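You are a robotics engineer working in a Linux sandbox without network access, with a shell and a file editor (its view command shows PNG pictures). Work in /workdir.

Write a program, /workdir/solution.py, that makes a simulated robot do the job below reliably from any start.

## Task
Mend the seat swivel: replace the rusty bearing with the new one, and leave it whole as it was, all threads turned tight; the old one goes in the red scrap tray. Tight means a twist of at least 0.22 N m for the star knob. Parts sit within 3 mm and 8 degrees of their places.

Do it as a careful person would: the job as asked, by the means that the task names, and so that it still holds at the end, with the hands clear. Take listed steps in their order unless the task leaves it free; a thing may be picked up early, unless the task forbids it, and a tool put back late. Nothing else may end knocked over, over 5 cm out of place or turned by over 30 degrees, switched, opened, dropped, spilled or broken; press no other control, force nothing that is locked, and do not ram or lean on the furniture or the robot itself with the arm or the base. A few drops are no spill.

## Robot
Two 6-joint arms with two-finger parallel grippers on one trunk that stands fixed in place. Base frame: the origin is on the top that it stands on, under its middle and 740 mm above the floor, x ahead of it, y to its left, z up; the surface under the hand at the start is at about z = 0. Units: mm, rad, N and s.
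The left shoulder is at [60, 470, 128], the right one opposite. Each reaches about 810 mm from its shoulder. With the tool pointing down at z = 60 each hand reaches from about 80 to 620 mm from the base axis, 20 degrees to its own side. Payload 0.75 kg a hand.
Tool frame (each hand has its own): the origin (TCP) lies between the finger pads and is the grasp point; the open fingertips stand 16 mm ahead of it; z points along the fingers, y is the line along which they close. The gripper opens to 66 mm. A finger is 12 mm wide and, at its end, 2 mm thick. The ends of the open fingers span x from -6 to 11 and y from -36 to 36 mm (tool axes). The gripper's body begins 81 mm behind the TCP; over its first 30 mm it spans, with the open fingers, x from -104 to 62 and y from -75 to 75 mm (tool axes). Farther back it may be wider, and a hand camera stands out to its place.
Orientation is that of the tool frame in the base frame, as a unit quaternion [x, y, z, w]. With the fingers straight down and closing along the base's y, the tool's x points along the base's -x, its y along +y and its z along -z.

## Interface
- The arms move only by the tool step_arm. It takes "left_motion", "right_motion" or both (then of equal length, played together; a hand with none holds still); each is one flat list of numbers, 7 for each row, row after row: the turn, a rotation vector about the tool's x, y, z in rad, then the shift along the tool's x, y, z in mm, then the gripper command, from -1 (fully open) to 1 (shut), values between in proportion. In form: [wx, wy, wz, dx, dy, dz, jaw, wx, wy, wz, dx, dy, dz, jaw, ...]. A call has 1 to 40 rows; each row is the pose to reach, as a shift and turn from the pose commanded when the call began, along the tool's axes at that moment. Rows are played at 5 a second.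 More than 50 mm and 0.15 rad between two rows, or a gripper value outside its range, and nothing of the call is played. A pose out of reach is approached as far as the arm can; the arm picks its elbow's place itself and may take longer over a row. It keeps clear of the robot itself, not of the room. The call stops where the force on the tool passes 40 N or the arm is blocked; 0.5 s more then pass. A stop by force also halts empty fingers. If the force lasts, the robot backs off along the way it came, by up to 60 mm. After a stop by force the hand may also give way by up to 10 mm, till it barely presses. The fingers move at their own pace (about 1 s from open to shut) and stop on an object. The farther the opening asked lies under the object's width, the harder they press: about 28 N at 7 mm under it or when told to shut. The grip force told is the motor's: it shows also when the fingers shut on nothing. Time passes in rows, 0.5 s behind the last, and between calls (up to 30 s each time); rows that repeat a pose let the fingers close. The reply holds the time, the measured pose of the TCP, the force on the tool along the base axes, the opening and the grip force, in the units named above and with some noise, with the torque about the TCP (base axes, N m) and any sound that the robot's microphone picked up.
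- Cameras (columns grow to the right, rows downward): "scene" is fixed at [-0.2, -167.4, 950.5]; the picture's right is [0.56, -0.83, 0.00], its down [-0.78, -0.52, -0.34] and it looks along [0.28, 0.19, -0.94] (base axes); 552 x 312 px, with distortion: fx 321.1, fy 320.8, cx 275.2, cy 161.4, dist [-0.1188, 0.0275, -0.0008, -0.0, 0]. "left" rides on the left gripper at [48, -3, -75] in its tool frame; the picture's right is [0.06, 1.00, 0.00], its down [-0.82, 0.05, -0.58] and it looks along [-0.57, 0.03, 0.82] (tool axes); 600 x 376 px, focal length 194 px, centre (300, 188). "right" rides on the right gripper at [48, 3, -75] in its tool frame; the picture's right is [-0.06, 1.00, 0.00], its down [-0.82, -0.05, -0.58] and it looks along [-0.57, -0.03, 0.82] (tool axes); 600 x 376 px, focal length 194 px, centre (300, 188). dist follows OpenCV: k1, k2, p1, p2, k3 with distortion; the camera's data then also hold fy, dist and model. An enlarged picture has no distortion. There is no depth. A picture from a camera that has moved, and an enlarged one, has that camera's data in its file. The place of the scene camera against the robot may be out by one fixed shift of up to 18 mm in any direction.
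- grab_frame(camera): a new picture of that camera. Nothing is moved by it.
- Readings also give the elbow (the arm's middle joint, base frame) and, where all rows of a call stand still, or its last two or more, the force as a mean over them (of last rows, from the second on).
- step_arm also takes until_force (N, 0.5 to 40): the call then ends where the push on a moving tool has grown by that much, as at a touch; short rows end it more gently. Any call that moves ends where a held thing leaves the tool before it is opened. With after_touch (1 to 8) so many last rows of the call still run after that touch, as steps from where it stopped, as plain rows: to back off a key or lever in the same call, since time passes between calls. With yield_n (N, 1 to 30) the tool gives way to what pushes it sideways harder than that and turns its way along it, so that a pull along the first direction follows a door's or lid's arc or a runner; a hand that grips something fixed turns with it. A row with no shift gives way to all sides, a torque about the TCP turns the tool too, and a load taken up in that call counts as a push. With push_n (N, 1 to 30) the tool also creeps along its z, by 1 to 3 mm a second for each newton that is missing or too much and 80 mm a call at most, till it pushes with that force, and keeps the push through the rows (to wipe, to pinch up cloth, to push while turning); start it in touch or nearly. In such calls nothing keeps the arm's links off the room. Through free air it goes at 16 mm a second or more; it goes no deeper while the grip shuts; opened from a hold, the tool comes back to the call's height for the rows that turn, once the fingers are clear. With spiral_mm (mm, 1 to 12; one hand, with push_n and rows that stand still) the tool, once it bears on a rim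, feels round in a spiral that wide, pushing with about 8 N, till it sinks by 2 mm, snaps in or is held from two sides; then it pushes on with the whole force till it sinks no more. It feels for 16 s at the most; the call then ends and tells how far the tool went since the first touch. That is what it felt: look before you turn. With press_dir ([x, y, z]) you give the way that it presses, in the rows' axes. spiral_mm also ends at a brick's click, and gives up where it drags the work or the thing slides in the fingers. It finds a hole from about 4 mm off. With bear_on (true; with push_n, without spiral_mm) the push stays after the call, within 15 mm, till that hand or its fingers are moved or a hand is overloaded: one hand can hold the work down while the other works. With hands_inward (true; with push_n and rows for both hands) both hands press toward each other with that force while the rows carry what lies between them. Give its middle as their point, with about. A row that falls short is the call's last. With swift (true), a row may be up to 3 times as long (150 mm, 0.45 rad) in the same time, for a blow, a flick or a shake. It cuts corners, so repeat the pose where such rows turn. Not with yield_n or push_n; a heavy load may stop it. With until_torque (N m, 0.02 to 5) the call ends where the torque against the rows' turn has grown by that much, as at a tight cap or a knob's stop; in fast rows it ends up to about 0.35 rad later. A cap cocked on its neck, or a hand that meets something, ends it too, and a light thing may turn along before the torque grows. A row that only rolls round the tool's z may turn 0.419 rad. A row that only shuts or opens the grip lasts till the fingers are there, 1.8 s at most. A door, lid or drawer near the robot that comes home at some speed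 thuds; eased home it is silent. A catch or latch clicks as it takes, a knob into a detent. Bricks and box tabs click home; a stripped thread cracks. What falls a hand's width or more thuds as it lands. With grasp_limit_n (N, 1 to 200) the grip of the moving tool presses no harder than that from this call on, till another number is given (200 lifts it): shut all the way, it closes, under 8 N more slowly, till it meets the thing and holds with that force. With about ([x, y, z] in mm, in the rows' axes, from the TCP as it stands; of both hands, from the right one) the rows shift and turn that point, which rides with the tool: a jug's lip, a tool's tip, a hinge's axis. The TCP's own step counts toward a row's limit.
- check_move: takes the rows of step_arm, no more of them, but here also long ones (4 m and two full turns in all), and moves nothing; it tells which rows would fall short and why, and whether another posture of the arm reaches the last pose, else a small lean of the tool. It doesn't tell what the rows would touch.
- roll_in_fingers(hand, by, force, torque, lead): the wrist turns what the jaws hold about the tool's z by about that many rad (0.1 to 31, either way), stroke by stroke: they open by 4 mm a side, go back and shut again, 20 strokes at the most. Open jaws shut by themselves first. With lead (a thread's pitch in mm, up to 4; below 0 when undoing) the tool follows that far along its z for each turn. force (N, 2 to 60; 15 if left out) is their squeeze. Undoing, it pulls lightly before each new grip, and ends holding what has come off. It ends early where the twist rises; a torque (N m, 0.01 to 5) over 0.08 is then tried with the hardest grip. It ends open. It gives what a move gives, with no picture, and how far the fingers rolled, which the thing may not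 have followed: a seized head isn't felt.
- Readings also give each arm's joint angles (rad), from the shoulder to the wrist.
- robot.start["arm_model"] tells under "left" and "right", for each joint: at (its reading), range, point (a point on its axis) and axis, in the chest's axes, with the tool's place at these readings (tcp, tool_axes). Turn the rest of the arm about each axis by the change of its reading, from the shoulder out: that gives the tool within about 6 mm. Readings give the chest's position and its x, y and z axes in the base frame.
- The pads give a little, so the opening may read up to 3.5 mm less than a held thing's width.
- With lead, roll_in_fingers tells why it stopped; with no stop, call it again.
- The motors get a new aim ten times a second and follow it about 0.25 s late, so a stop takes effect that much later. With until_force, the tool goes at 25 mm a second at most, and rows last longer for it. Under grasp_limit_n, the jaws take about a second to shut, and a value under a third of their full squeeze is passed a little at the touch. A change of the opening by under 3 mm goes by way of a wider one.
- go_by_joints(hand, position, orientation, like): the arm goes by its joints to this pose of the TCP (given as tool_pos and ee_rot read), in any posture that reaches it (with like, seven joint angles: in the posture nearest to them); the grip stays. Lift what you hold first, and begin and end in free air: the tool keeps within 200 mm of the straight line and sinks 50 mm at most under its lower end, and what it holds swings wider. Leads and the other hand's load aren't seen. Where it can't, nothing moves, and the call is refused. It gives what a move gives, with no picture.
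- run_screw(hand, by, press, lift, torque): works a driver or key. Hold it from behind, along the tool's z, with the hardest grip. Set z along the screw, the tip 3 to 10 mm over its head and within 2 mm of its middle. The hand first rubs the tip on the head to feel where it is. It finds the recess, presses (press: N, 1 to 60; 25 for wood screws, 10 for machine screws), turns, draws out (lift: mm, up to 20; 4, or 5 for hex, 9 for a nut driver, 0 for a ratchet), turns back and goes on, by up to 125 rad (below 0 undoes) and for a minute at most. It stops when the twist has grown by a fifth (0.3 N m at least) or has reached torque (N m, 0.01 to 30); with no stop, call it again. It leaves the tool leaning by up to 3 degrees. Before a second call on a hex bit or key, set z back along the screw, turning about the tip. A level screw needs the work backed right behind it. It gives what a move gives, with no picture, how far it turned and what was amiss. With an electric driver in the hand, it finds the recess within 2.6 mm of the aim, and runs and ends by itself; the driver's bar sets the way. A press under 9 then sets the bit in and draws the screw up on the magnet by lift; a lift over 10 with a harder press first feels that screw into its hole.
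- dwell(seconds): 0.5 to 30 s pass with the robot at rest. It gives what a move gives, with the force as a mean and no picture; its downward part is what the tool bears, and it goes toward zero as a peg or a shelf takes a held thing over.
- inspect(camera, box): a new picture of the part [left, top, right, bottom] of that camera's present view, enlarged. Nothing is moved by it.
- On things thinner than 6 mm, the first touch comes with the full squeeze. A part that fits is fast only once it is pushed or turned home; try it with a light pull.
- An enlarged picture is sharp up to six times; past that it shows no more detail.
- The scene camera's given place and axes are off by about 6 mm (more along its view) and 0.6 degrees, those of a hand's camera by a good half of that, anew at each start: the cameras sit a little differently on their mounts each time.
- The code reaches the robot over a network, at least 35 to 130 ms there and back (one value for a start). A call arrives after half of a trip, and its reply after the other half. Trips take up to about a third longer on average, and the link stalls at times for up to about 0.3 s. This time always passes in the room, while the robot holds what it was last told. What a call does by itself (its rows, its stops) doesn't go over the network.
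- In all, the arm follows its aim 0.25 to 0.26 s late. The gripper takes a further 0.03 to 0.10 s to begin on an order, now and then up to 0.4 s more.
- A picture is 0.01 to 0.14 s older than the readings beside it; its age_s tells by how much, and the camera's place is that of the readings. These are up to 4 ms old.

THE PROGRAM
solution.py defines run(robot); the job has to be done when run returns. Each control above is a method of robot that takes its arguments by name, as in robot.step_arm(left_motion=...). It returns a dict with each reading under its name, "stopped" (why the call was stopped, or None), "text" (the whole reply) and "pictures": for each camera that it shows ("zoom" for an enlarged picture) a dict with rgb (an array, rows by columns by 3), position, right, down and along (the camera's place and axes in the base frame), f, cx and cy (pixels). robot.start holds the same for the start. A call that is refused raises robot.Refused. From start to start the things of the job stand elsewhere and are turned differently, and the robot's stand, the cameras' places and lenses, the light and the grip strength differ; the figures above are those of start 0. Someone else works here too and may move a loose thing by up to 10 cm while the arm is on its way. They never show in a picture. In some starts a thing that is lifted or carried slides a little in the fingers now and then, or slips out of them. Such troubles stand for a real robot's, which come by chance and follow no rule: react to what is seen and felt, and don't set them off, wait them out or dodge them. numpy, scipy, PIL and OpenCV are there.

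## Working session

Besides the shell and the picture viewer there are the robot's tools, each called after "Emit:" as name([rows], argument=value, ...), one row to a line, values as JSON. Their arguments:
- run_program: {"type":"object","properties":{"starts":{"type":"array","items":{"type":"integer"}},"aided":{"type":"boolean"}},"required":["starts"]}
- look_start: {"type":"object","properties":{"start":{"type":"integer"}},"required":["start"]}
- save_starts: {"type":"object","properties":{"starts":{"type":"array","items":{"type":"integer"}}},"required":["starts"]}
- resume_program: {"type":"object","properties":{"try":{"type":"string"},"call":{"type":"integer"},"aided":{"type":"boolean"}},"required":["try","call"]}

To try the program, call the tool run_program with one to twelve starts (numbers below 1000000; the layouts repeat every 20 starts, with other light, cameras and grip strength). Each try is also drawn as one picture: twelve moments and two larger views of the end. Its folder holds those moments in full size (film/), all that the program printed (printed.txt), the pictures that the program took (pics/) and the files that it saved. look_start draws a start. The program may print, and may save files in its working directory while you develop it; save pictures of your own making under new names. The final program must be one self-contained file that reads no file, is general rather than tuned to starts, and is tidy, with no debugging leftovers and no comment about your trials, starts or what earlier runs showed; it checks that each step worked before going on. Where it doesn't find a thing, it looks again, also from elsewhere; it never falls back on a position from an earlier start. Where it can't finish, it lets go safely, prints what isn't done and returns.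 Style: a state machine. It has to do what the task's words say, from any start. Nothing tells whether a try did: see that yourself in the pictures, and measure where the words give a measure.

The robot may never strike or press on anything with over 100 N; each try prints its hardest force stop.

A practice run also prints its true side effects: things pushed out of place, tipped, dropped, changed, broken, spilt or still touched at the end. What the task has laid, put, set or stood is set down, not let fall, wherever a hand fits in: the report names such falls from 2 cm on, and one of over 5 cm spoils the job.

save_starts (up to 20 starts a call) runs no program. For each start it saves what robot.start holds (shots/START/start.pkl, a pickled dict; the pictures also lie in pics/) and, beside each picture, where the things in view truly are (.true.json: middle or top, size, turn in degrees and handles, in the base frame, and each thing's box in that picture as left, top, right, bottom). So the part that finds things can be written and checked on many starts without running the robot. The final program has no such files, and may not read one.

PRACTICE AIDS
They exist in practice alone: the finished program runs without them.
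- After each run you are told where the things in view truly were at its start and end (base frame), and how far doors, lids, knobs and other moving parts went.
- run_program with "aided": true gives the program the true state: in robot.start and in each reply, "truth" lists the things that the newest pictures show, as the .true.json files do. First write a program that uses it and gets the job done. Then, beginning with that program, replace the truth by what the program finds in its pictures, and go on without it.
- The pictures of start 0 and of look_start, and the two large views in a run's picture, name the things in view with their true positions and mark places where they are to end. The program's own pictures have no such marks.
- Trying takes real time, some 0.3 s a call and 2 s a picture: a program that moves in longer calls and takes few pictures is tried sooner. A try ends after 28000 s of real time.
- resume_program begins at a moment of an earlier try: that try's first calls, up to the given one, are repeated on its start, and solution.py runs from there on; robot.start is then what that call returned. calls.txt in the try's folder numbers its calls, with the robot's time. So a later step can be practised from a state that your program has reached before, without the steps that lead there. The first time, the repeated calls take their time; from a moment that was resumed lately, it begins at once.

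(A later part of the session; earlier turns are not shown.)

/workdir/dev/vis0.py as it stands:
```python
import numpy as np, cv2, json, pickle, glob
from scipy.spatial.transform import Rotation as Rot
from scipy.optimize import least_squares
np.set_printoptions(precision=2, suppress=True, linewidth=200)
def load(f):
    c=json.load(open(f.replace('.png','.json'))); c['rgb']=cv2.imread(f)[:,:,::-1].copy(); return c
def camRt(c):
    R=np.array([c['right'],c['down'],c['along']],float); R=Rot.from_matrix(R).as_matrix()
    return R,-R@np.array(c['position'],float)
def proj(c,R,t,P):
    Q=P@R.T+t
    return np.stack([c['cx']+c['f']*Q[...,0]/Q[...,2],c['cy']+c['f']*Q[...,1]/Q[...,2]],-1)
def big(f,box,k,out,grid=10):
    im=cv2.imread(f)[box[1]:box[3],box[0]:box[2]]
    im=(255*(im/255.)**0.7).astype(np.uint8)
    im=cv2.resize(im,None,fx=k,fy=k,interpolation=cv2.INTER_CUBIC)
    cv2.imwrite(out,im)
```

```bash
mkdir -p /workdir/src; cd /workdir; cat > src/a_geom.py <<'EOF'
import cv2
import numpy as np
from scipy.spatial.transform import Rotation

# ---------------------------------------------------------------- geometry

DOWN = np.diag([-1.0, 1.0, -1.0])
UP = np.array([0.0, 0.0, 1.0])


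def rot(vector):
    return Rotation.from_rotvec(vector).as_matrix()


def rotvec(matrix):
    return Rotation.from_matrix(matrix[:3, :3]).as_rotvec()


def rot_z(angle):
    return rot([0.0, 0.0, angle])


def pose(rotation=None, place=(0.0, 0.0, 0.0)):
    out = np.eye(4)
    if rotation is not None:
        out[:3, :3] = rotation
    out[:3, 3] = place
    return out


def shift(x=0.0, y=0.0, z=0.0):
    return pose(None, (x, y, z))


def inv(frame):
    return pose(frame[:3, :3].T, -frame[:3, :3].T @ frame[:3, 3])


def apply(frame, points):
    return np.asarray(points, float) @ frame[:3, :3].T + frame[:3, 3]


def unit(vector):
    return vector / np.maximum(np.linalg.norm(vector, axis=-1, keepdims=True), 1e-9)


def wrap(angle, period=2 * np.pi):
    return (angle + period / 2) % period - period / 2


def yaw_of(frame):
    return np.arctan2(frame[1, 0], frame[0, 0])


def ring(radius, z, count=48, centre=(0.0, 0.0)):
    turn = np.arange(count) * 2 * np.pi / count
    return np.c_[centre[0] + radius * np.cos(turn), centre[1] + radius * np.sin(turn), np.full(count, float(z))]


def drum(radius, low, high):
    return np.r_[ring(radius, low), ring(radius, high)]


def block(xs, ys, zs, round_off=0.0):
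    """Points whose convex hull is a box with rounded edges."""
    inset = np.array([round_off, -round_off])
    corners = np.array([[x, y, z] for x in xs + inset for y in ys + inset for z in zs + inset])
    if not round_off:
        return corners
    steps = (-1.0, -0.414, 0.0, 0.414, 1.0)
    ways = unit(np.array([[x, y, z] for x in steps for y in steps for z in steps if max(abs(x), abs(y), abs(z)) == 1]))
    middle = corners.mean(0)
    return np.concatenate([c + round_off * ways[(ways * (c - middle) >= 0).all(1)] for c in corners])


def star(points, count, first=0.0):
    return [points @ rot_z(first + 2 * np.pi * k / count).T for k in range(count)]
EOF
cat > src/b_fit.py <<'EOF'


# ---------------------------------------------------------------- pictures and edge fitting

class Picture:
    """A hand camera's picture, with the camera's pose as the arm reads it."""

    def __init__(self, data):
        self.rgb = cv2.GaussianBlur(np.asarray(data["rgb"], np.float32), (0, 0), 0.7)
        self.height, self.width = self.rgb.shape[:2]
        self.f = float(data["f"])
        self.centre = np.array([data["cx"], data["cy"]], float) - 0.5
        axes = np.array([data["right"], data["down"], data["along"]], float).T
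        self.read = pose(Rotation.from_matrix(axes).as_matrix(), data["position"])
        self.white = np.ones(3, np.float32)

    def project(self, points):
        return self.centre + self.f * points[..., :2] / np.maximum(points[..., 2:], 5.0)

    def rays(self, pixels):
        flat = (np.asarray(pixels, float) - self.centre) / self.f
        return np.concatenate([flat, np.ones(flat.shape[:-1] + (1,))], -1)

    def sample(self, pixels, image=None):
        pixels = np.asarray(pixels, np.float32)
        return cv2.remap(self.rgb if image is None else image, pixels[..., 0], pixels[..., 1],
                         cv2.INTER_LINEAR, borderMode=cv2.BORDER_REPLICATE)

    def inside(self, pixels, margin=3):
        return ((pixels >= margin) & (pixels < [self.width - margin, self.height - margin])).all(-1)

    def mask(self, bodies, grow=0):
        """Pixels that convex bodies, given in the camera's frame, cover."""
        out = np.zeros((self.height, self.width), np.uint8)
        for body in bodies:
            if body[:, 2].max() > 5.0:
                flat = np.clip(self.project(body), -8000, 8000)
                cv2.fillConvexPoly(out, cv2.convexHull(np.round(flat).astype(np.int32)), 1)
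        if grow >= 1:
            out = (cv2.distanceTransform(1 - out, cv2.DIST_L2, 3) <= grow).astype(np.uint8)
        return out

    def covered(self, pixels, mask):
        cols = np.clip(np.round(pixels[..., 0]).astype(int), 0, self.width - 1)
        rows = np.clip(np.round(pixels[..., 1]).astype(int), 0, self.height - 1)
        return mask[rows, cols] > 0


class Edge:
    """An outline of a model: the silhouette of a convex body, or a rim (a closed line that is seen whole).

    Going outward across it the colour `channel` falls (with no channel, the colour merely changes) by about
    `contrast` or more. It is not looked for where one of the bodies `hidden_by` lies in the same line of sight.
    """

    def __init__(self, points, channel=None, contrast=6.0, hidden_by=(), within=None, side=0):
        self.points, self.channel, self.contrast = points, channel, contrast
        self.hidden_by, self.within, self.side = hidden_by, within, side

    def trace(self, picture, frame, spacing):
        """Points along the outline in the camera's frame, and their outward normals in the picture."""
        points = apply(frame, self.points)
        if points[:, 2].min() < 10.0:
            return np.zeros((0, 3)), np.zeros((0, 2))
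        flat = picture.project(points)
        order = cv2.convexHull(flat.astype(np.float32), returnPoints=False)[:, 0]
        order = np.r_[order, order[0]]
        runs = np.diff(flat[order], axis=0)
        length = np.r_[0.0, np.cumsum(np.linalg.norm(runs, axis=1) + 1e-6)]
        count = int(np.clip(length[-1] / spacing, 16, 600))
        at = (np.arange(count) + 0.5) * length[-1] / count
        k = np.searchsorted(length, at) - 1
        share = ((at - length[k]) / (length[k + 1] - length[k]))[:, None]
        traced = points[order[k]] * (1 - share) + points[order[k + 1]] * share
        normals = unit(np.c_[runs[k, 1], -runs[k, 0]])
        pixels = picture.project(traced)
        normals *= np.sign(((pixels - flat.mean(0)) * normals).sum(1))[:, None]
        keep = picture.inside(pixels)
        if len(self.hidden_by):
            hiding = picture.mask([apply(frame, body) for body in self.hidden_by])
            keep &= ~picture.covered(pixels + 2.5 * normals, hiding)
        if self.within is not None:
            keep &= picture.covered(pixels + 4 * normals, picture.mask([apply(frame, self.within)]))
        if self.side:
            upward = picture.project(traced + frame[:3, 2]) - pixels
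            keep &= self.side * (unit(upward) * normals).sum(1) > 0.1
        return traced[keep], normals[keep]

    def response(self, picture, pixels, normals, reach):
        """How strong an edge lies at each whole pixel step along the normals, in units of the contrast."""
        steps = np.arange(-reach - 1, reach + 2)
        line = pixels[:, None] + steps[None, :, None] * normals[:, None]
        across = 1.5 * np.c_[-normals[:, 1], normals[:, 0]][:, None]
        colour = sum(picture.sample(line + k * across) for k in (-1, 0, 1)) / 3 * picture.white
        fall = colour[:, :-2] - colour[:, 2:]
        if self.channel is None:
            strength = np.linalg.norm(fall, axis=2) / np.sqrt(3)
        else:
            strength = np.maximum(fall @ np.asarray(self.channel, np.float32), 0.0)
        return strength / self.contrast * picture.inside(line[:, 1:-1], 1)


class Fit:
    """A fitted pose: how much of the outline was found, and the covariance of its turn and shift."""

    def __init__(self, frame, found=0, sought=0, covariance=None, marks=()):
        self.frame, self.found, self.sought, self.marks = frame, found, sought, marks
        self.share = found / max(sought, 1)
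        self.covariance = np.eye(6) * 1e6 if covariance is None else covariance


def nudge(frame, step):
    """The frame after a turn about its own origin and a shift, both along its own axes."""
    return frame @ pose(rot(step[:3]), step[3:])


def edge_peaks(picture, edges, frame, blind, reach, spacing):
    """For points along the outlines: how they move with the pose, and the likeliest edges near each."""
    rows = []
    for edge in edges:
        points, normals = edge.trace(picture, frame, spacing)
        pixels = picture.project(points)
        if blind is not None:
            seen = ~picture.covered(pixels, blind)
            points, normals, pixels = points[seen], normals[seen], pixels[seen]
        if not len(points):
            continue
        strength = edge.response(picture, pixels, normals, reach)
        before, here, after = strength[:, :-2], strength[:, 1:-1], strength[:, 2:]
        peak = (here > before) & (here >= after) & (here > 0.4)
        offset = np.arange(-reach + 1, reach) + 0.5 * (after - before) / np.maximum(2 * here - before - after, 1e-6)
        worth = np.where(peak, here / (here + 1.0), 0.0)
        if blind is not None:
            worth *= ~picture.covered(pixels[:, None] + np.where(peak, offset, 0.0)[..., None] * normals[:, None], blind)
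        pull = np.c_[normals, -(normals * points[:, :2]).sum(1) / points[:, 2]] * (picture.f / points[:, 2:])
        pull = pull @ frame[:3, :3]
        rows.append((np.c_[np.cross(apply(inv(frame), points), pull), pull], np.where(peak, offset, 0.0), worth, pixels))
    return [np.concatenate(column) for column in zip(*rows)] if rows else None


def fit_pose(picture, edges, guess, doubt, blind=None, reach=12, spacing=5.0, start=None):
    """Pull a model's outlines onto the picture's edges.

    `guess` is the model's pose in the camera's frame and `doubt` how far off it may be: three turns (rad) and three
    shifts (mm) along its own axes. The search begins `reach` pixels wide and narrows down.
    """
    frame = guess if start is None else start
    belief = np.diag(1.0 / np.square(doubt))
    width = float(reach)
    for last in (False,) * 4 + (True,):
        peaks = edge_peaks(picture, edges, frame, blind, int(max(width, 4)) + 2, spacing)
        if peaks is None:
            return Fit(frame)
        slopes, offsets, worth, pixels = peaks
        strayed = np.r_[rotvec(inv(guess) @ frame), (inv(guess) @ frame)[:3, 3]]
        step = np.zeros(6)
        for _ in range(4):
            sigma = max(width / 2, 0.9)
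            miss = offsets - (slopes @ step)[:, None]
            liking = worth ** 3 * np.exp(-0.5 * (miss / sigma) ** 2)
            best = np.arange(len(miss)), liking.argmax(1)
            weight = liking[best] / (liking[best] + 0.05) / (1 + (miss[best] / sigma) ** 2) / (3 * sigma ** 2)
            normal = slopes.T @ (slopes * weight[:, None]) + belief
            step = np.linalg.solve(normal, slopes.T @ (weight * offsets[best]) - belief @ strayed)
            width *= (1.8 / max(reach, 1.8)) ** (1 / 13)
        frame = nudge(frame, step)
        if last:
            hit = (np.abs(miss[best]) < 1.3) & (worth[best] > 0)
            return Fit(frame, int(hit.sum()), len(hit), np.linalg.inv(normal), (pixels, hit, miss[best]))
EOF
cat > dev/geo2.py <<'EOF'
import sys; sys.path.insert(0,'dev')
exec(open('src/a_geom.py').read()); exec(open('src/b_fit.py').read())
from vis0 import load
import glob,pickle
np.set_printoptions(precision=2, suppress=True, linewidth=200)
GREEN=(-0.7,1,-0.3)
def model(h=16,ro=2,b=45,fz=22,fr=2,X=60,Y=75):
    plate=block([-X,X],[-Y,Y],[0,h],ro); foot=block([-b,b],[-b,b],[h,fz],fr)
    top=block([-X+ro,X-ro],[-Y+ro,Y-ro],[h-.01,h])
    cov=[np.r_[drum(25,22,56),ring(42,22,4)],drum(27,56,72),drum(21,72,101),drum(22,120,134),drum(15,100,120)]+star(block([0,87],[-12.5,12.5],[72,84]),4,np.pi/4)
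    return [Edge(plate,GREEN,5,cov+[foot]),Edge(foot,-np.array(GREEN),5,cov,top)]
def draw(pic,fit):
    im=cv2.resize(np.clip(pic.rgb*1.3,0,255).astype(np.uint8)[:,:,::-1],None,fx=1,fy=1)
    for p,h in zip(*fit.marks[:2]): cv2.circle(im,tuple(np.round(p).astype(int)),1,(0,255,255) if h else (0,0,255),-1)
    return im
if __name__=='__main__':
    D='runs/003_start0/pics/'
    views=[]; ims=[]
    for k in '004 008 013 017 050 070 073 076 081 089 091 003 012 016'.split():
        pic=Picture(load(glob.glob(D+k+'_*.png')[0]))
        pic.white=np.float32([185/200,1,185/170])
        blind=cv2.dilate((pic.rgb.max(2)<48).astype(np.uint8),np.ones((5,5)))*(pic.rgb[...,1]-pic.rgb[...,0]<6)
        true=pic.read.copy(); true[:3,:3]=rot(np.radians([-1.3,1.7,-3.3]))@true[:3,:3]; true[:3,3]+=[1,2,5]
        g=inv(true)@shift(349,-11,0)
        f=fit_pose(pic,model(),g,[.1,.1,.1,30,30,30],None,reach=30)
        f=fit_pose(pic,model(),f.frame,[.1,.1,.1,30,30,30],None,reach=6)
        C=shift(349,-11,0)@inv(f.frame)
        print(k,f.found,f.sought,C[:3,3]-pic.read[:3,3],np.degrees(rotvec(C@inv(pic.read))),np.sqrt(np.diag(f.covariance))*[57,57,57,1,1,1], np.std(f.marks[2][f.marks[1]]).round(2))
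        views.append((pic,f.frame)); ims.append(draw(pic,f))
    cv2.imwrite('v/a.png',np.vstack([np.hstack(ims[i*3:i*3+3]) for i in range(4)]))
    def cost(p):
        c=0
        for pic,fr in views[:11]:
            f=fit_pose(pic,model(**p),fr,[.1,.1,.1,30,30,30],None,reach=3)
            c+=np.mean(np.minimum(np.where(f.marks[1],f.marks[2]**2,1.7),1.7))
        return c
    p=dict(h=16,ro=2,b=45,fz=22,fr=2)
    best=cost(p); print(best)
    for st in (1,.5,.5,.25,.25):
        for k in p:
            for s in (st,-st):
                q=dict(p); q[k]=max(0.01,q[k]+s); c=cost(q)
                if c<best: best=c;p=q;break
        print(p,best)
EOF
time python3 dev/geo2.py
```

```text
004 135 149 [1.62 2.67 3.5 ] [-2.28  0.31 -3.9 ] [0.52 0.87 0.2  0.26 0.17 0.73] 0.25
008 139 139 [-6.16  1.4   0.76] [-1.77 -1.17 -4.14] [0.54 0.83 0.17 0.19 0.13 0.59] 0.11
013 161 164 [ 1.49  3.49 -0.29] [-2.05 -0.58 -4.17] [0.65 0.71 0.15 0.18 0.13 0.41] 0.16
017 142 142 [-3.55 -3.03  1.84] [-1.91 -0.17 -4.15] [0.64 1.03 0.17 0.16 0.14 0.6 ] 0.18
050 142 142 [-5.91  1.39  0.59] [-1.79 -1.12 -4.2 ] [0.54 0.82 0.16 0.19 0.12 0.57] 0.14
070 142 142 [-5.51  2.08  0.83] [-1.93 -1.02 -4.2 ] [0.53 0.82 0.17 0.19 0.12 0.56] 0.14
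073 122 163 [14.63  9.8  25.12] [-4.53  5.64 -3.7 ] [0.5  0.64 0.22 0.21 0.38 0.57] 0.56
076 179 207 [ 0.06  2.31 -1.  ] [-0.13  2.96 -0.92] [0.18 0.19 0.23 0.27 0.36 0.24] 0.56
081 177 208 [ 1.42  1.64 -1.26] [-0.06  2.76 -1.14] [0.16 0.19 0.24 0.27 0.37 0.24] 0.56
089 119 166 [17.52 13.83 34.63] [-5.56  5.72 -4.2 ] [0.6  0.75 0.23 0.27 0.49 0.69] 0.61
091 119 168 [17.29 13.09 34.02] [-5.4   5.66 -4.17] [0.62 0.78 0.22 0.29 0.52 0.75] 0.57
003 60 65 [1.51 3.84 4.22] [-2.56  0.3  -3.88] [1.74 2.89 0.59 0.9  0.56 2.66] 0.24
012 93 95 [-0.62  4.21 -0.38] [-2.2  -1.11 -4.19] [1.43 1.62 0.35 0.44 0.29 0.96] 0.15
016 83 84 [-4.82 -4.46  2.09] [-1.55 -0.46 -4.18] [1.54 2.32 0.4  0.37 0.35 1.44] 0.19
3.5564350419483732
{'h': 17, 'ro': 3, 'b': 45, 'fz': 22, 'fr': 2} 3.402420882766774
{'h': 17, 'ro': 3.5, 'b': 45, 'fz': 22, 'fr': 2.5} 3.3236243407317323
{'h': 17, 'ro': 3.0, 'b': 45, 'fz': 22.5, 'fr': 2.5} 3.19199888205036
{'h': 17, 'ro': 2.75, 'b': 45, 'fz': 22.5, 'fr': 2.5} 3.1691364629412107
{'h': 17, 'ro': 2.75, 'b': 45, 'fz': 22.5, 'fr': 2.5} 3.1691364629412107
real	0m6.866s
user	0m6.737s
sys	0m0.137s
```

View /workdir/v/a.png

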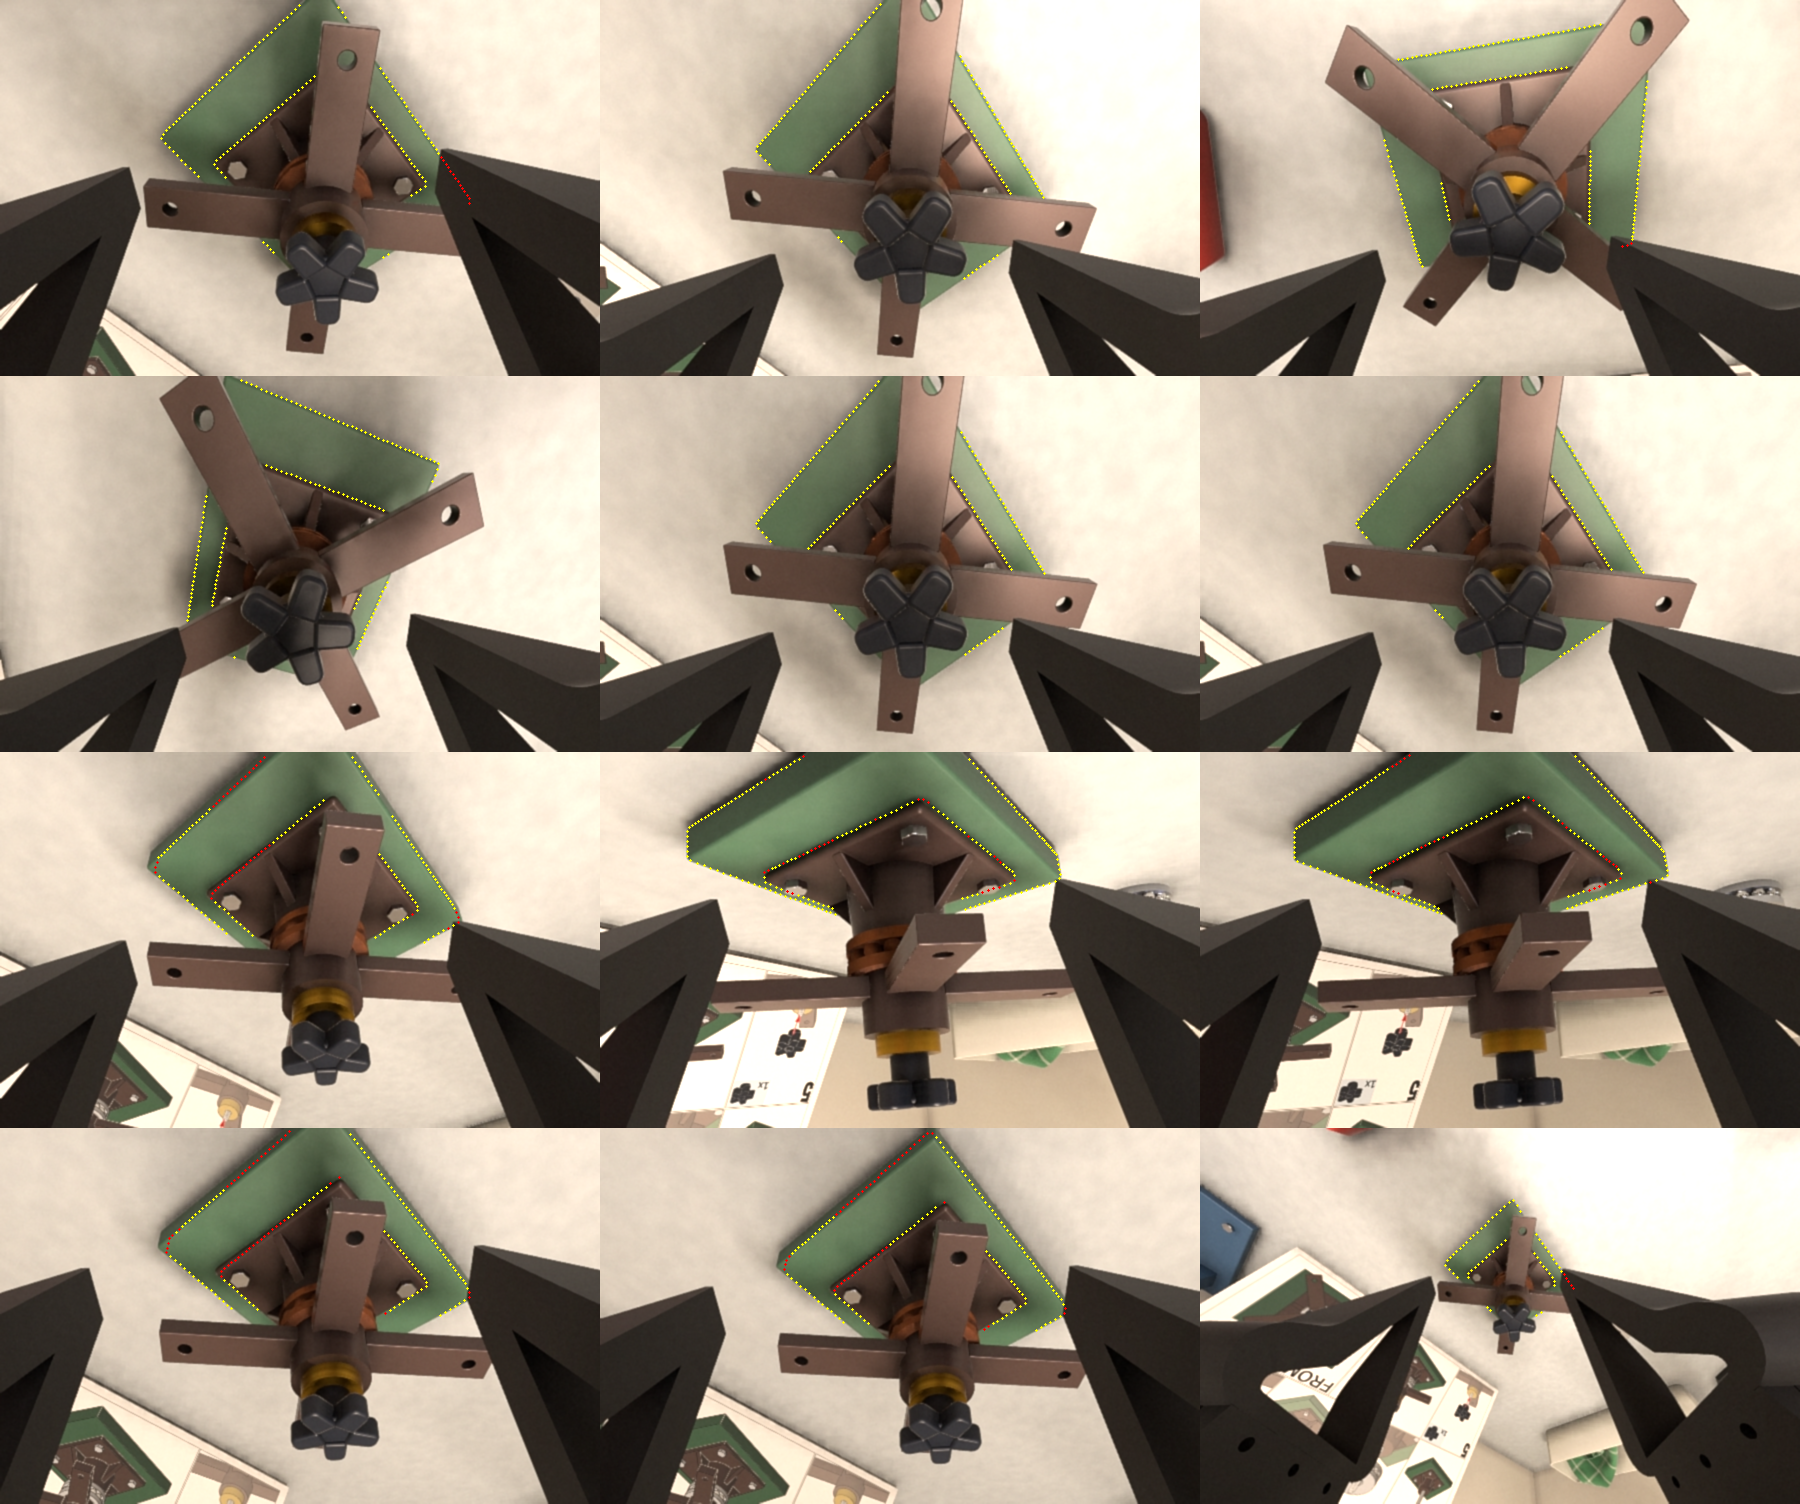

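```bash
cd /workdir; cat > dev/geo3.py <<'EOF'
import sys; sys.path.insert(0,'dev')
exec(open('src/a_geom.py').read()); exec(open('src/b_fit.py').read())
from vis0 import load
import glob,pickle
from scipy.optimize import least_squares
np.set_printoptions(precision=2, suppress=True, linewidth=200)
def tool(r,side): return pose(Rotation.from_quat(r[side+'_ee_rot']).as_matrix(),r[side+'_tool_pos'])
for i in range(0,20):
    s=pickle.load(open(f'shots/{i}/start.pkl','rb'))
    out=[]
    for side in ('left','right'):
        pic=Picture(s['pictures'][side]); M=inv(tool(s,side))@pic.read
        out+= [M[:3,3],np.degrees(rotvec(M)),pic.project(apply(inv(M),[[6,33,16],[-6,33,16],[6,-33,16]])).ravel().round()]
    print(i,*out)
l=pickle.load(open('runs/003_start0/log.pkl','rb'))
ims=[]
for k,e in zip('091 094 096 098'.split(),l[-5:]):
    pic=Picture(load(f'runs/003_start0/pics/{k}_zoom.png')); M=inv(tool(e[2],'right'))@pic.read; w=e[2]['right_grip_width']/2
    im=cv2.resize(((pic.rgb/255)**.5*255).astype(np.uint8)[:,:,::-1],None,fx=1.5,fy=1.5)
    for s in (1,-1):
        for P in ([6,s*w,16],[-6,s*w,16],[6,s*(w+2),16],[11,s*w,0],[-6,s*w,0]):
            cv2.circle(im,tuple(np.round(pic.project(apply(inv(M),P))*1.5).astype(int)),2,(0,0,255),-1)
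    ims.append(im)
cv2.imwrite('v/a.png',np.vstack([np.hstack(ims[:2]),np.hstack(ims[2:])]))
EOF
python3 dev/geo3.py
```

```text
0 [ 48.13  -2.5  -73.95] [-28.16 -26.5   83.59] [364. 157. 359. 177. 233. 149.] [ 48.93   2.45 -73.94] [-26.98 -28.62  90.25] [366. 151. 363. 171. 235. 158.]
1 [ 47.67  -3.29 -74.16] [-28.12 -26.31  83.62] [365. 156. 360. 176. 234. 149.] [ 47.48   2.99 -74.36] [-26.89 -28.4   90.25] [364. 148. 361. 169. 234. 156.]
2 [ 48.07  -3.3  -74.08] [-28.11 -26.46  83.56] [366. 157. 360. 177. 235. 149.] [ 47.48   2.34 -74.45] [-26.89 -28.55  90.23] [366. 148. 363. 169. 235. 155.]
3 [ 47.78  -2.65 -74.36] [-28.03 -26.54  83.58] [365. 156. 359. 176. 234. 149.] [ 48.12   3.59 -74.37] [-26.92 -28.65  90.15] [363. 149. 361. 170. 233. 156.]
4 [ 47.78  -2.84 -74.27] [-28.16 -26.48  83.55] [365. 156. 359. 176. 234. 148.] [ 47.47   3.64 -74.56] [-26.91 -28.56  90.19] [363. 148. 360. 169. 233. 155.]
5 [ 48.12  -2.85 -74.17] [-28.05 -26.41  83.56] [365. 157. 359. 177. 234. 150.] [ 48.38   2.5  -74.15] [-26.82 -28.48  90.25] [366. 150. 363. 171. 235. 157.]
6 [ 48.18  -2.75 -74.16] [-28.03 -26.43  83.59] [365. 157. 359. 177. 234. 150.] [ 48.78   2.9  -74.55] [-26.88 -28.59  90.27] [365. 150. 362. 171. 235. 158.]
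7 [ 47.79  -2.45 -74.25] [-28.04 -26.42  83.6 ] [364. 156. 359. 176. 233. 149.] [ 48.32   3.44 -74.26] [-26.75 -28.63  90.12] [364. 150. 361. 171. 234. 157.]
8 [ 48.18  -3.3  -74.36] [-28.11 -26.4   83.57] [365. 157. 360. 177. 235. 149.] [ 47.68   2.09 -74.25] [-26.88 -28.51  90.18] [366. 149. 363. 170. 236. 156.]
9 [ 48.08  -2.75 -74.26] [-28.19 -26.47  83.65] [364. 156. 359. 176. 234. 149.] [ 48.02   3.54 -74.46] [-26.95 -28.53  90.25] [363. 149. 360. 170. 233. 156.]
10 [ 47.94  -2.5  -74.35] [-28.03 -26.42  83.65] [364. 156. 359. 176. 233. 149.] [ 48.27   3.05 -74.26] [-26.85 -28.6   90.26] [365. 150. 362. 170. 234. 157.]
11 [ 47.73  -2.25 -74.15] [-27.96 -26.31  83.54] [364. 157. 358. 177. 233. 149.] [ 48.32   3.84 -74.47] [-26.88 -28.52  90.19] [363. 150. 360. 171. 233. 157.]
12 [ 47.93  -2.39 -74.26] [-28.07 -26.4   83.6 ] [364. 156. 358. 176. 233. 149.] [ 48.48   3.25 -74.05] [-26.87 -28.55  90.21] [364. 150. 361. 171. 234. 157.]
13 [ 47.64  -2.95 -74.16] [-28.11 -26.44  83.59] [365. 156. 359. 176. 234. 149.] [ 47.27   3.54 -74.08] [-26.83 -28.54  90.26] [364. 148. 361. 169. 233. 155.]
14 [ 48.07  -3.39 -74.26] [-28.18 -26.38  83.73] [365. 156. 360. 176. 235. 149.] [ 47.59   2.24 -74.35] [-26.86 -28.45  90.32] [366. 148. 363. 169. 235. 156.]
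15 [ 48.12  -3.19 -74.16] [-28.22 -26.55  83.63] [365. 156. 360. 176. 235. 149.] [ 47.73   2.39 -74.06] [-26.99 -28.58  90.18] [366. 148. 363. 169. 235. 156.]
16 [ 48.13  -2.9  -74.16] [-28.1  -26.31  83.53] [364. 157. 359. 177. 234. 150.] [ 48.38   2.49 -74.36] [-26.89 -28.49  90.18] [365. 150. 362. 171. 235. 157.]
17 [ 47.57  -3.19 -74.16] [-28.08 -26.33  83.61] [365. 156. 360. 176. 234. 149.] [ 47.37   3.49 -74.47] [-26.83 -28.45  90.35] [364. 148. 361. 169. 233. 156.]
18 [ 48.03  -3.05 -74.16] [-28.01 -26.36  83.52] [365. 157. 359. 177. 234. 150.] [ 48.08   2.24 -74.24] [-26.77 -28.54  90.17] [366. 150. 363. 170. 236. 157.]
19 [ 47.63  -2.99 -74.46] [-28.13 -26.51  83.61] [365. 155. 360. 175. 234. 148.] [ 47.67   3.34 -74.37] [-26.86 -28.68  90.25] [364. 148. 361. 169. 234. 156.]
```

View /workdir/v/a.png

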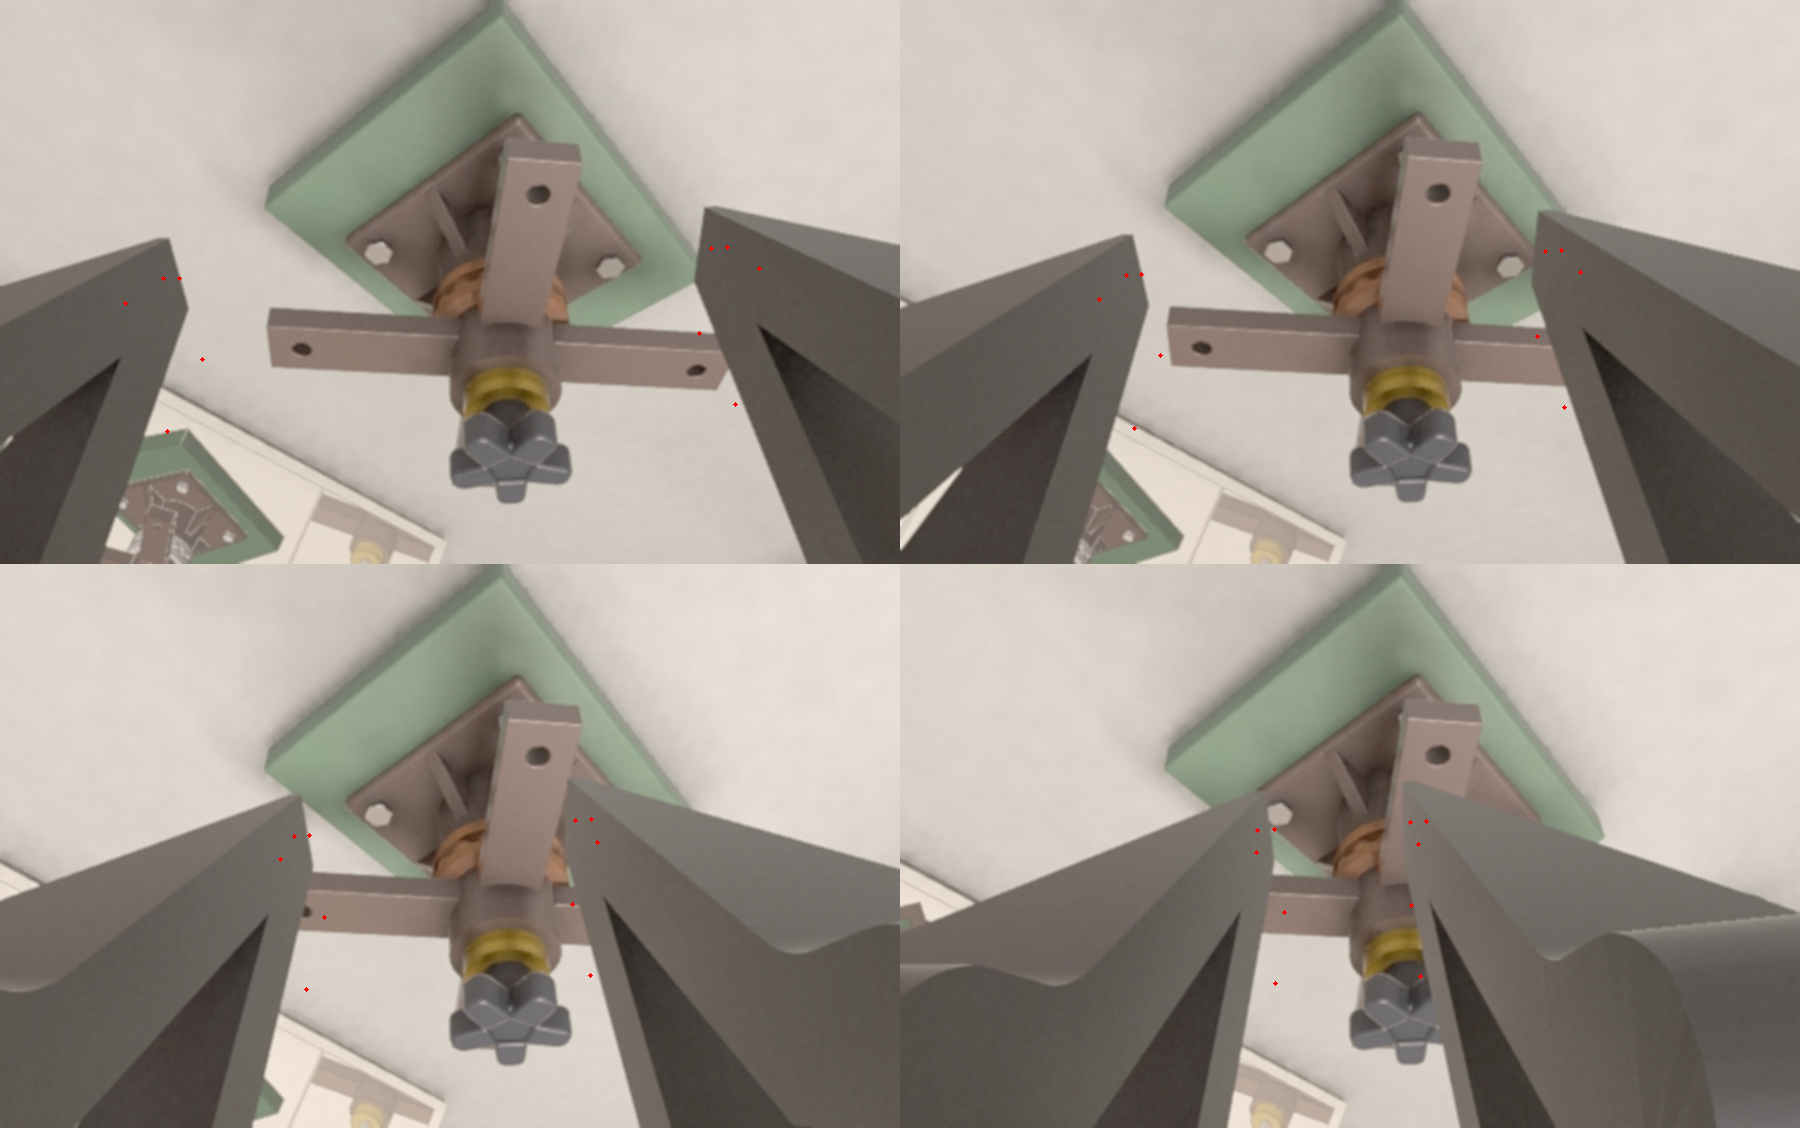

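```bash
cd /workdir; python3 - <<'EOF'
s=open('src/b_fit.py').read()
s=s.replace("hidden_by=(), within=None, side=0):","hidden_by=(), within=None, side=0, where=None, pure=False):")
s=s.replace("self.hidden_by, self.within, self.side = hidden_by, within, side","self.hidden_by, self.within, self.side, self.where, self.pure = hidden_by, within, side, where, pure")
s=s.replace("""        if self.side:
""","""        if self.where is not None:
            keep &= self.where(apply(inv(frame), traced))
        if self.side:
""")
s=s.replace("steps = np.arange(-reach - 1, reach + 2)","steps = np.arange(-reach - 3, reach + 4)")
s=s.replace("fall = colour[:, :-2] - colour[:, 2:]","fall = colour[:, 2:-4] - colour[:, 4:-2]")
s=s.replace("""        return strength / self.contrast * picture.inside(line[:, 1:-1], 1)""","""        allowed = picture.inside(line[:, 3:-3], 2)
        if self.pure:
            level = colour @ np.asarray(self.channel, np.float32)
            allowed &= level[:, 6:] < 0.3 * level[:, :-6]
        return strength / self.contrast, allowed""")
s=s.replace("strength = edge.response(","strength, allowed = edge.response(")
s=s.replace("(here >= after) & (here > 0.4)","(here >= after) & (here > 0.4) & allowed[:, 1:-1]")
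open('src/b_fit.py','w').write(s)
EOF
cat > dev/geo4.py <<'EOF'
import sys; sys.path.insert(0,'dev')
exec(open('src/a_geom.py').read()); exec(open('src/b_fit.py').read())
from vis0 import load
import glob,pickle
from scipy.optimize import least_squares
np.set_printoptions(precision=2, suppress=True, linewidth=200)
def tool(r,side): return pose(Rotation.from_quat(r[side+'_ee_rot']).as_matrix(),r[side+'_tool_pos'])
def pts(p,w,s):
    a=np.array([[p['xn'],0,16],[p['xf'],0,16],[p['xn'],p['t0'],16],[p['xf'],p['t0'],16],[p['bn'],0,-40],[p['bf'],0,-40],[p['bn2'],p['t'],-40],[p['bf'],p['t'],-40]],float)
    a[:,1]=s*(a[:,1]+w/2); return a
def model(p,w): return [Edge(pts(p,w,s),(-1/3,)*3,8,where=lambda P:P[:,2]>-12) for s in (1,-1)]
views=[]
for i in range(0,20):
    s=pickle.load(open(f'shots/{i}/start.pkl','rb'))
    for side in ('left','right'):
        pic=Picture(s['pictures'][side]); views.append([pic,inv(pic.read)@tool(s,side),65.9,None,(i,side)])
l=pickle.load(open('runs/003_start0/log.pkl','rb'))
for k,e in zip('091 094 096 098'.split(),l[-5:]):
    pic=Picture(load(f'runs/003_start0/pics/{k}_zoom.png')); views.append([pic,inv(pic.read)@tool(e[2],'right'),e[2]['right_grip_width'],None,(0,'right')])
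p=dict(xn=6,xf=-5,t0=1.5,bn=20,bf=-12,bn2=20,t=22)
def draw(pic,fit,k=1):
    im=np.clip(pic.rgb*1.3,0,255).astype(np.uint8)[:,:,::-1].copy()
    for q,h in zip(*fit.marks[:2]): cv2.circle(im,tuple(np.round(q).astype(int)),1,(0,255,255) if h else (0,0,255),-1)
    return im
keys=sorted({v[4] for v in views})
D=[.006]*3+[4]*3
for v in views:
    best=None
    for dx in (-6,0,6):
      for dy in (-5,0,5):
        f=fit_pose(v[0],model(p,v[2]),v[1],D,reach=int(12*v[0].f/194),spacing=2,start=v[1]@shift(dx,dy,0))
        if best is None or f.found>best.found: best=f
    v[3]=best.frame
off={v[4]:np.r_[rotvec(inv(v[1])@v[3]),(inv(v[1])@v[3])[:3,3]] for v in views}
for it,reach in enumerate((8,6,4,3,3,3)):
    data=[]
    for v in views:
        fr=nudge(v[1],off[v[4]])
        for s,e in zip((1,-1),model(p,v[2])):
            P,n=e.trace(v[0],fr,2); px=v[0].project(P); rr=int(reach*(2 if v[0].f>200 else 1))
            st,al=e.response(v[0],px,n,rr); k=np.clip(st.argmax(1),1,2*rr-1); i=np.arange(len(k))
            o=k-rr+.5*(st[i,k+1]-st[i,k-1])/np.maximum(2*st[i,k]-st[i,k-1]-st[i,k+1],1e-6); ok=(st[i,k]>2)&(abs(o)<rr-1)
            data.append((v,s,(px+o[:,None]*n)[ok]))
    def f(x):
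        q=dict(zip(p,x)); O=x[len(p):].reshape(-1,6); res=[(O/D).ravel(),[(q['bn']-q['bn2'])/2]]
        for v,s,uv in data:
            h=v[0].project(apply(nudge(v[1],O[keys.index(v[4])]),pts(q,v[2],s)))
            h=h[cv2.convexHull(h.astype(np.float32),returnPoints=False)[:,0]]; d=np.roll(h,-1,0)-h; n=unit(np.c_[d[:,1],-d[:,0]]); n*=np.sign(((h-h.mean(0))*n).sum(1))[:,None]
            res.append((uv@n.T-(h*n).sum(1)).max(1)/0.6)
        return np.concatenate(res)
    x0=np.r_[list(p.values()),np.concatenate([off[k] for k in keys])]
    import scipy.sparse as sp
    n=len(f(x0)); S=sp.lil_matrix((n,len(x0))); S[:,:len(p)]=1; r0=6*len(keys)+1
    for j in range(6*len(keys)): S[j,len(p)+j]=1
    for v,s,uv in data:
        j=len(p)+6*keys.index(v[4]); S[r0:r0+len(uv),j:j+6]=1; r0+=len(uv)
    from scipy.optimize._numdiff import approx_derivative
    x=x0
    for _ in range(5):
        r=f(x); J=approx_derivative(f,x,method='2-point',abs_step=1e-5,sparsity=S.tocsr()).toarray(); w=1/(1+r**2); w[:6*len(keys)+1]=1
        x=x-np.linalg.solve(J.T@(J*w[:,None])+1e-3*np.eye(len(x)),J.T@(w*r))
    p=dict(zip(p,x)); O=x[len(p):].reshape(-1,6); off=dict(zip(keys,O))
    print({k:round(float(v),2) for k,v in p.items()},np.median(abs(f(x)))*.6)
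print((O*[57,57,57,1,1,1])); print(O.mean(0)*[57,57,57,1,1,1],O.std(0)*[57,57,57,1,1,1])
ims=[draw(v[0],fit_pose(v[0],model(p,v[2]),nudge(v[1],off[v[4]]),np.array(D)/100,reach=3,spacing=3)) for v in views[:2]+views[-4:]]
cv2.imwrite('v/a.png',np.vstack([np.hstack(ims[:3]),np.hstack(ims[3:])]))
EOF
time python3 dev/geo4.py
```

```text
{'xn': 9.46, 'xf': 0.01, 't0': 2.06, 'bn': 21.66, 'bf': -9.57, 'bn2': 21.66, 't': 23.81} 0.11028090983655404
{'xn': 9.6, 'xf': -0.05, 't0': 1.82, 'bn': 21.48, 'bf': -9.65, 'bn2': 21.48, 't': 24.65} 0.09296167699927693
{'xn': 9.61, 'xf': -0.05, 't0': 1.83, 'bn': 21.55, 'bf': -9.67, 'bn2': 21.55, 't': 24.38} 0.08735303929502436
{'xn': 9.6, 'xf': -0.06, 't0': 1.88, 'bn': 21.58, 'bf': -9.67, 'bn2': 21.58, 't': 24.26} 0.08418959946369853
{'xn': 9.61, 'xf': -0.05, 't0': 1.86, 'bn': 21.52, 'bf': -9.68, 'bn2': 21.52, 't': 24.44} 0.08447123615434295
{'xn': 9.61, 'xf': -0.05, 't0': 1.86, 'bn': 21.55, 'bf': -9.68, 'bn2': 21.55, 't': 24.34} 0.0843334537094549
[[  0.12  -0.48  -0.05  -1.04  -2.52  -5.23]
 [  0.58  -0.05   0.34   0.69  -0.63   2.56]
 [ -0.08   0.38  -1.21   3.01  -0.31  -8.48]
 [ -0.39   0.02  -0.06   1.89   3.18  -9.81]
 [  0.12  -0.06  -0.1    1.59  -2.56  -1.98]
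 [  0.27  -0.37  -1.16  -0.94  -1.85  -5.92]
 [  0.11  -0.04   0.01   1.82  -3.47  -2.4 ]
 [  0.34  -0.29   0.01  -2.91   0.56  -2.77]
 [  0.55   0.07  -1.15  -3.53  -2.41  -6.5 ]
 [  0.34  -0.2   -0.37  -3.17   0.43   0.04]
 [ -0.14   0.02  -0.12  -0.56   0.57  -0.86]
 [  0.25   0.24   0.29   1.7   -0.89   3.98]
 [  0.16   0.14   0.02  -1.03  -2.65   1.56]
 [  0.08   0.18   0.     3.23   1.95  -3.75]
 [ -0.08   0.35  -0.92   4.72   0.02 -10.1 ]
 [  0.07   0.02   0.04  -0.5    2.06  -1.61]
 [ -0.12   0.2   -0.19  -0.45   0.85  -2.86]
 [  0.28  -0.27  -1.11  -2.35  -0.9   -6.17]
 [  0.39   0.26  -1.14  -2.    -1.91  -7.59]
 [ -0.    -0.02  -0.05  -0.69   3.75   0.51]
 [ -0.28  -0.01   0.1   -1.32   0.79  -1.24]
 [  0.3    0.39   0.2    2.48   0.61   2.56]
 [ -0.12  -0.    -0.27   0.29  -1.47   0.29]
 [  0.04  -0.07  -0.43  -3.21   3.5   -1.47]
 [  0.08  -0.19  -0.14   0.22  -0.1   -3.04]
 [  0.7    0.02   0.     0.89  -1.57  -2.05]
 [  0.26  -0.32   0.08  -4.05  -4.56  -0.34]
 [  0.21   0.02   0.22   2.61  -0.83   0.79]
 [ -0.03  -0.08   1.4    2.94   0.41  -7.88]
 [  0.22   0.15  -0.97  -2.05  -2.99  -4.07]
 [  0.36   0.12  -0.77   1.41  -3.27  -4.38]
 [  0.23   0.05  -1.1    1.48  -1.84  -6.37]
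 [ -0.15   0.02   0.07   2.03  -1.06  -3.43]
 [  0.31  -0.06   0.12   5.41  -0.99  -5.75]
 [ -0.14  -0.06  -0.04  -2.82  -0.66  -2.34]
 [  0.14   0.07   0.22  -2.46   0.02   0.32]
 [  0.19   0.14  -1.06  -1.3   -2.38  -5.12]
 [  0.31  -0.06   0.4   -0.4   -2.79   5.2 ]
 [ -0.41   0.09  -0.05   1.92   1.34  -2.43]
 [  0.1   -0.33   0.28  -3.81   0.99  -3.39]]
[ 0.13 -0.   -0.22 -0.01 -0.59 -2.79] [0.24 0.2  0.56 2.38 1.92 3.58]
real	0m8.772s
user	0m11.729s
sys	0m0.273s
```

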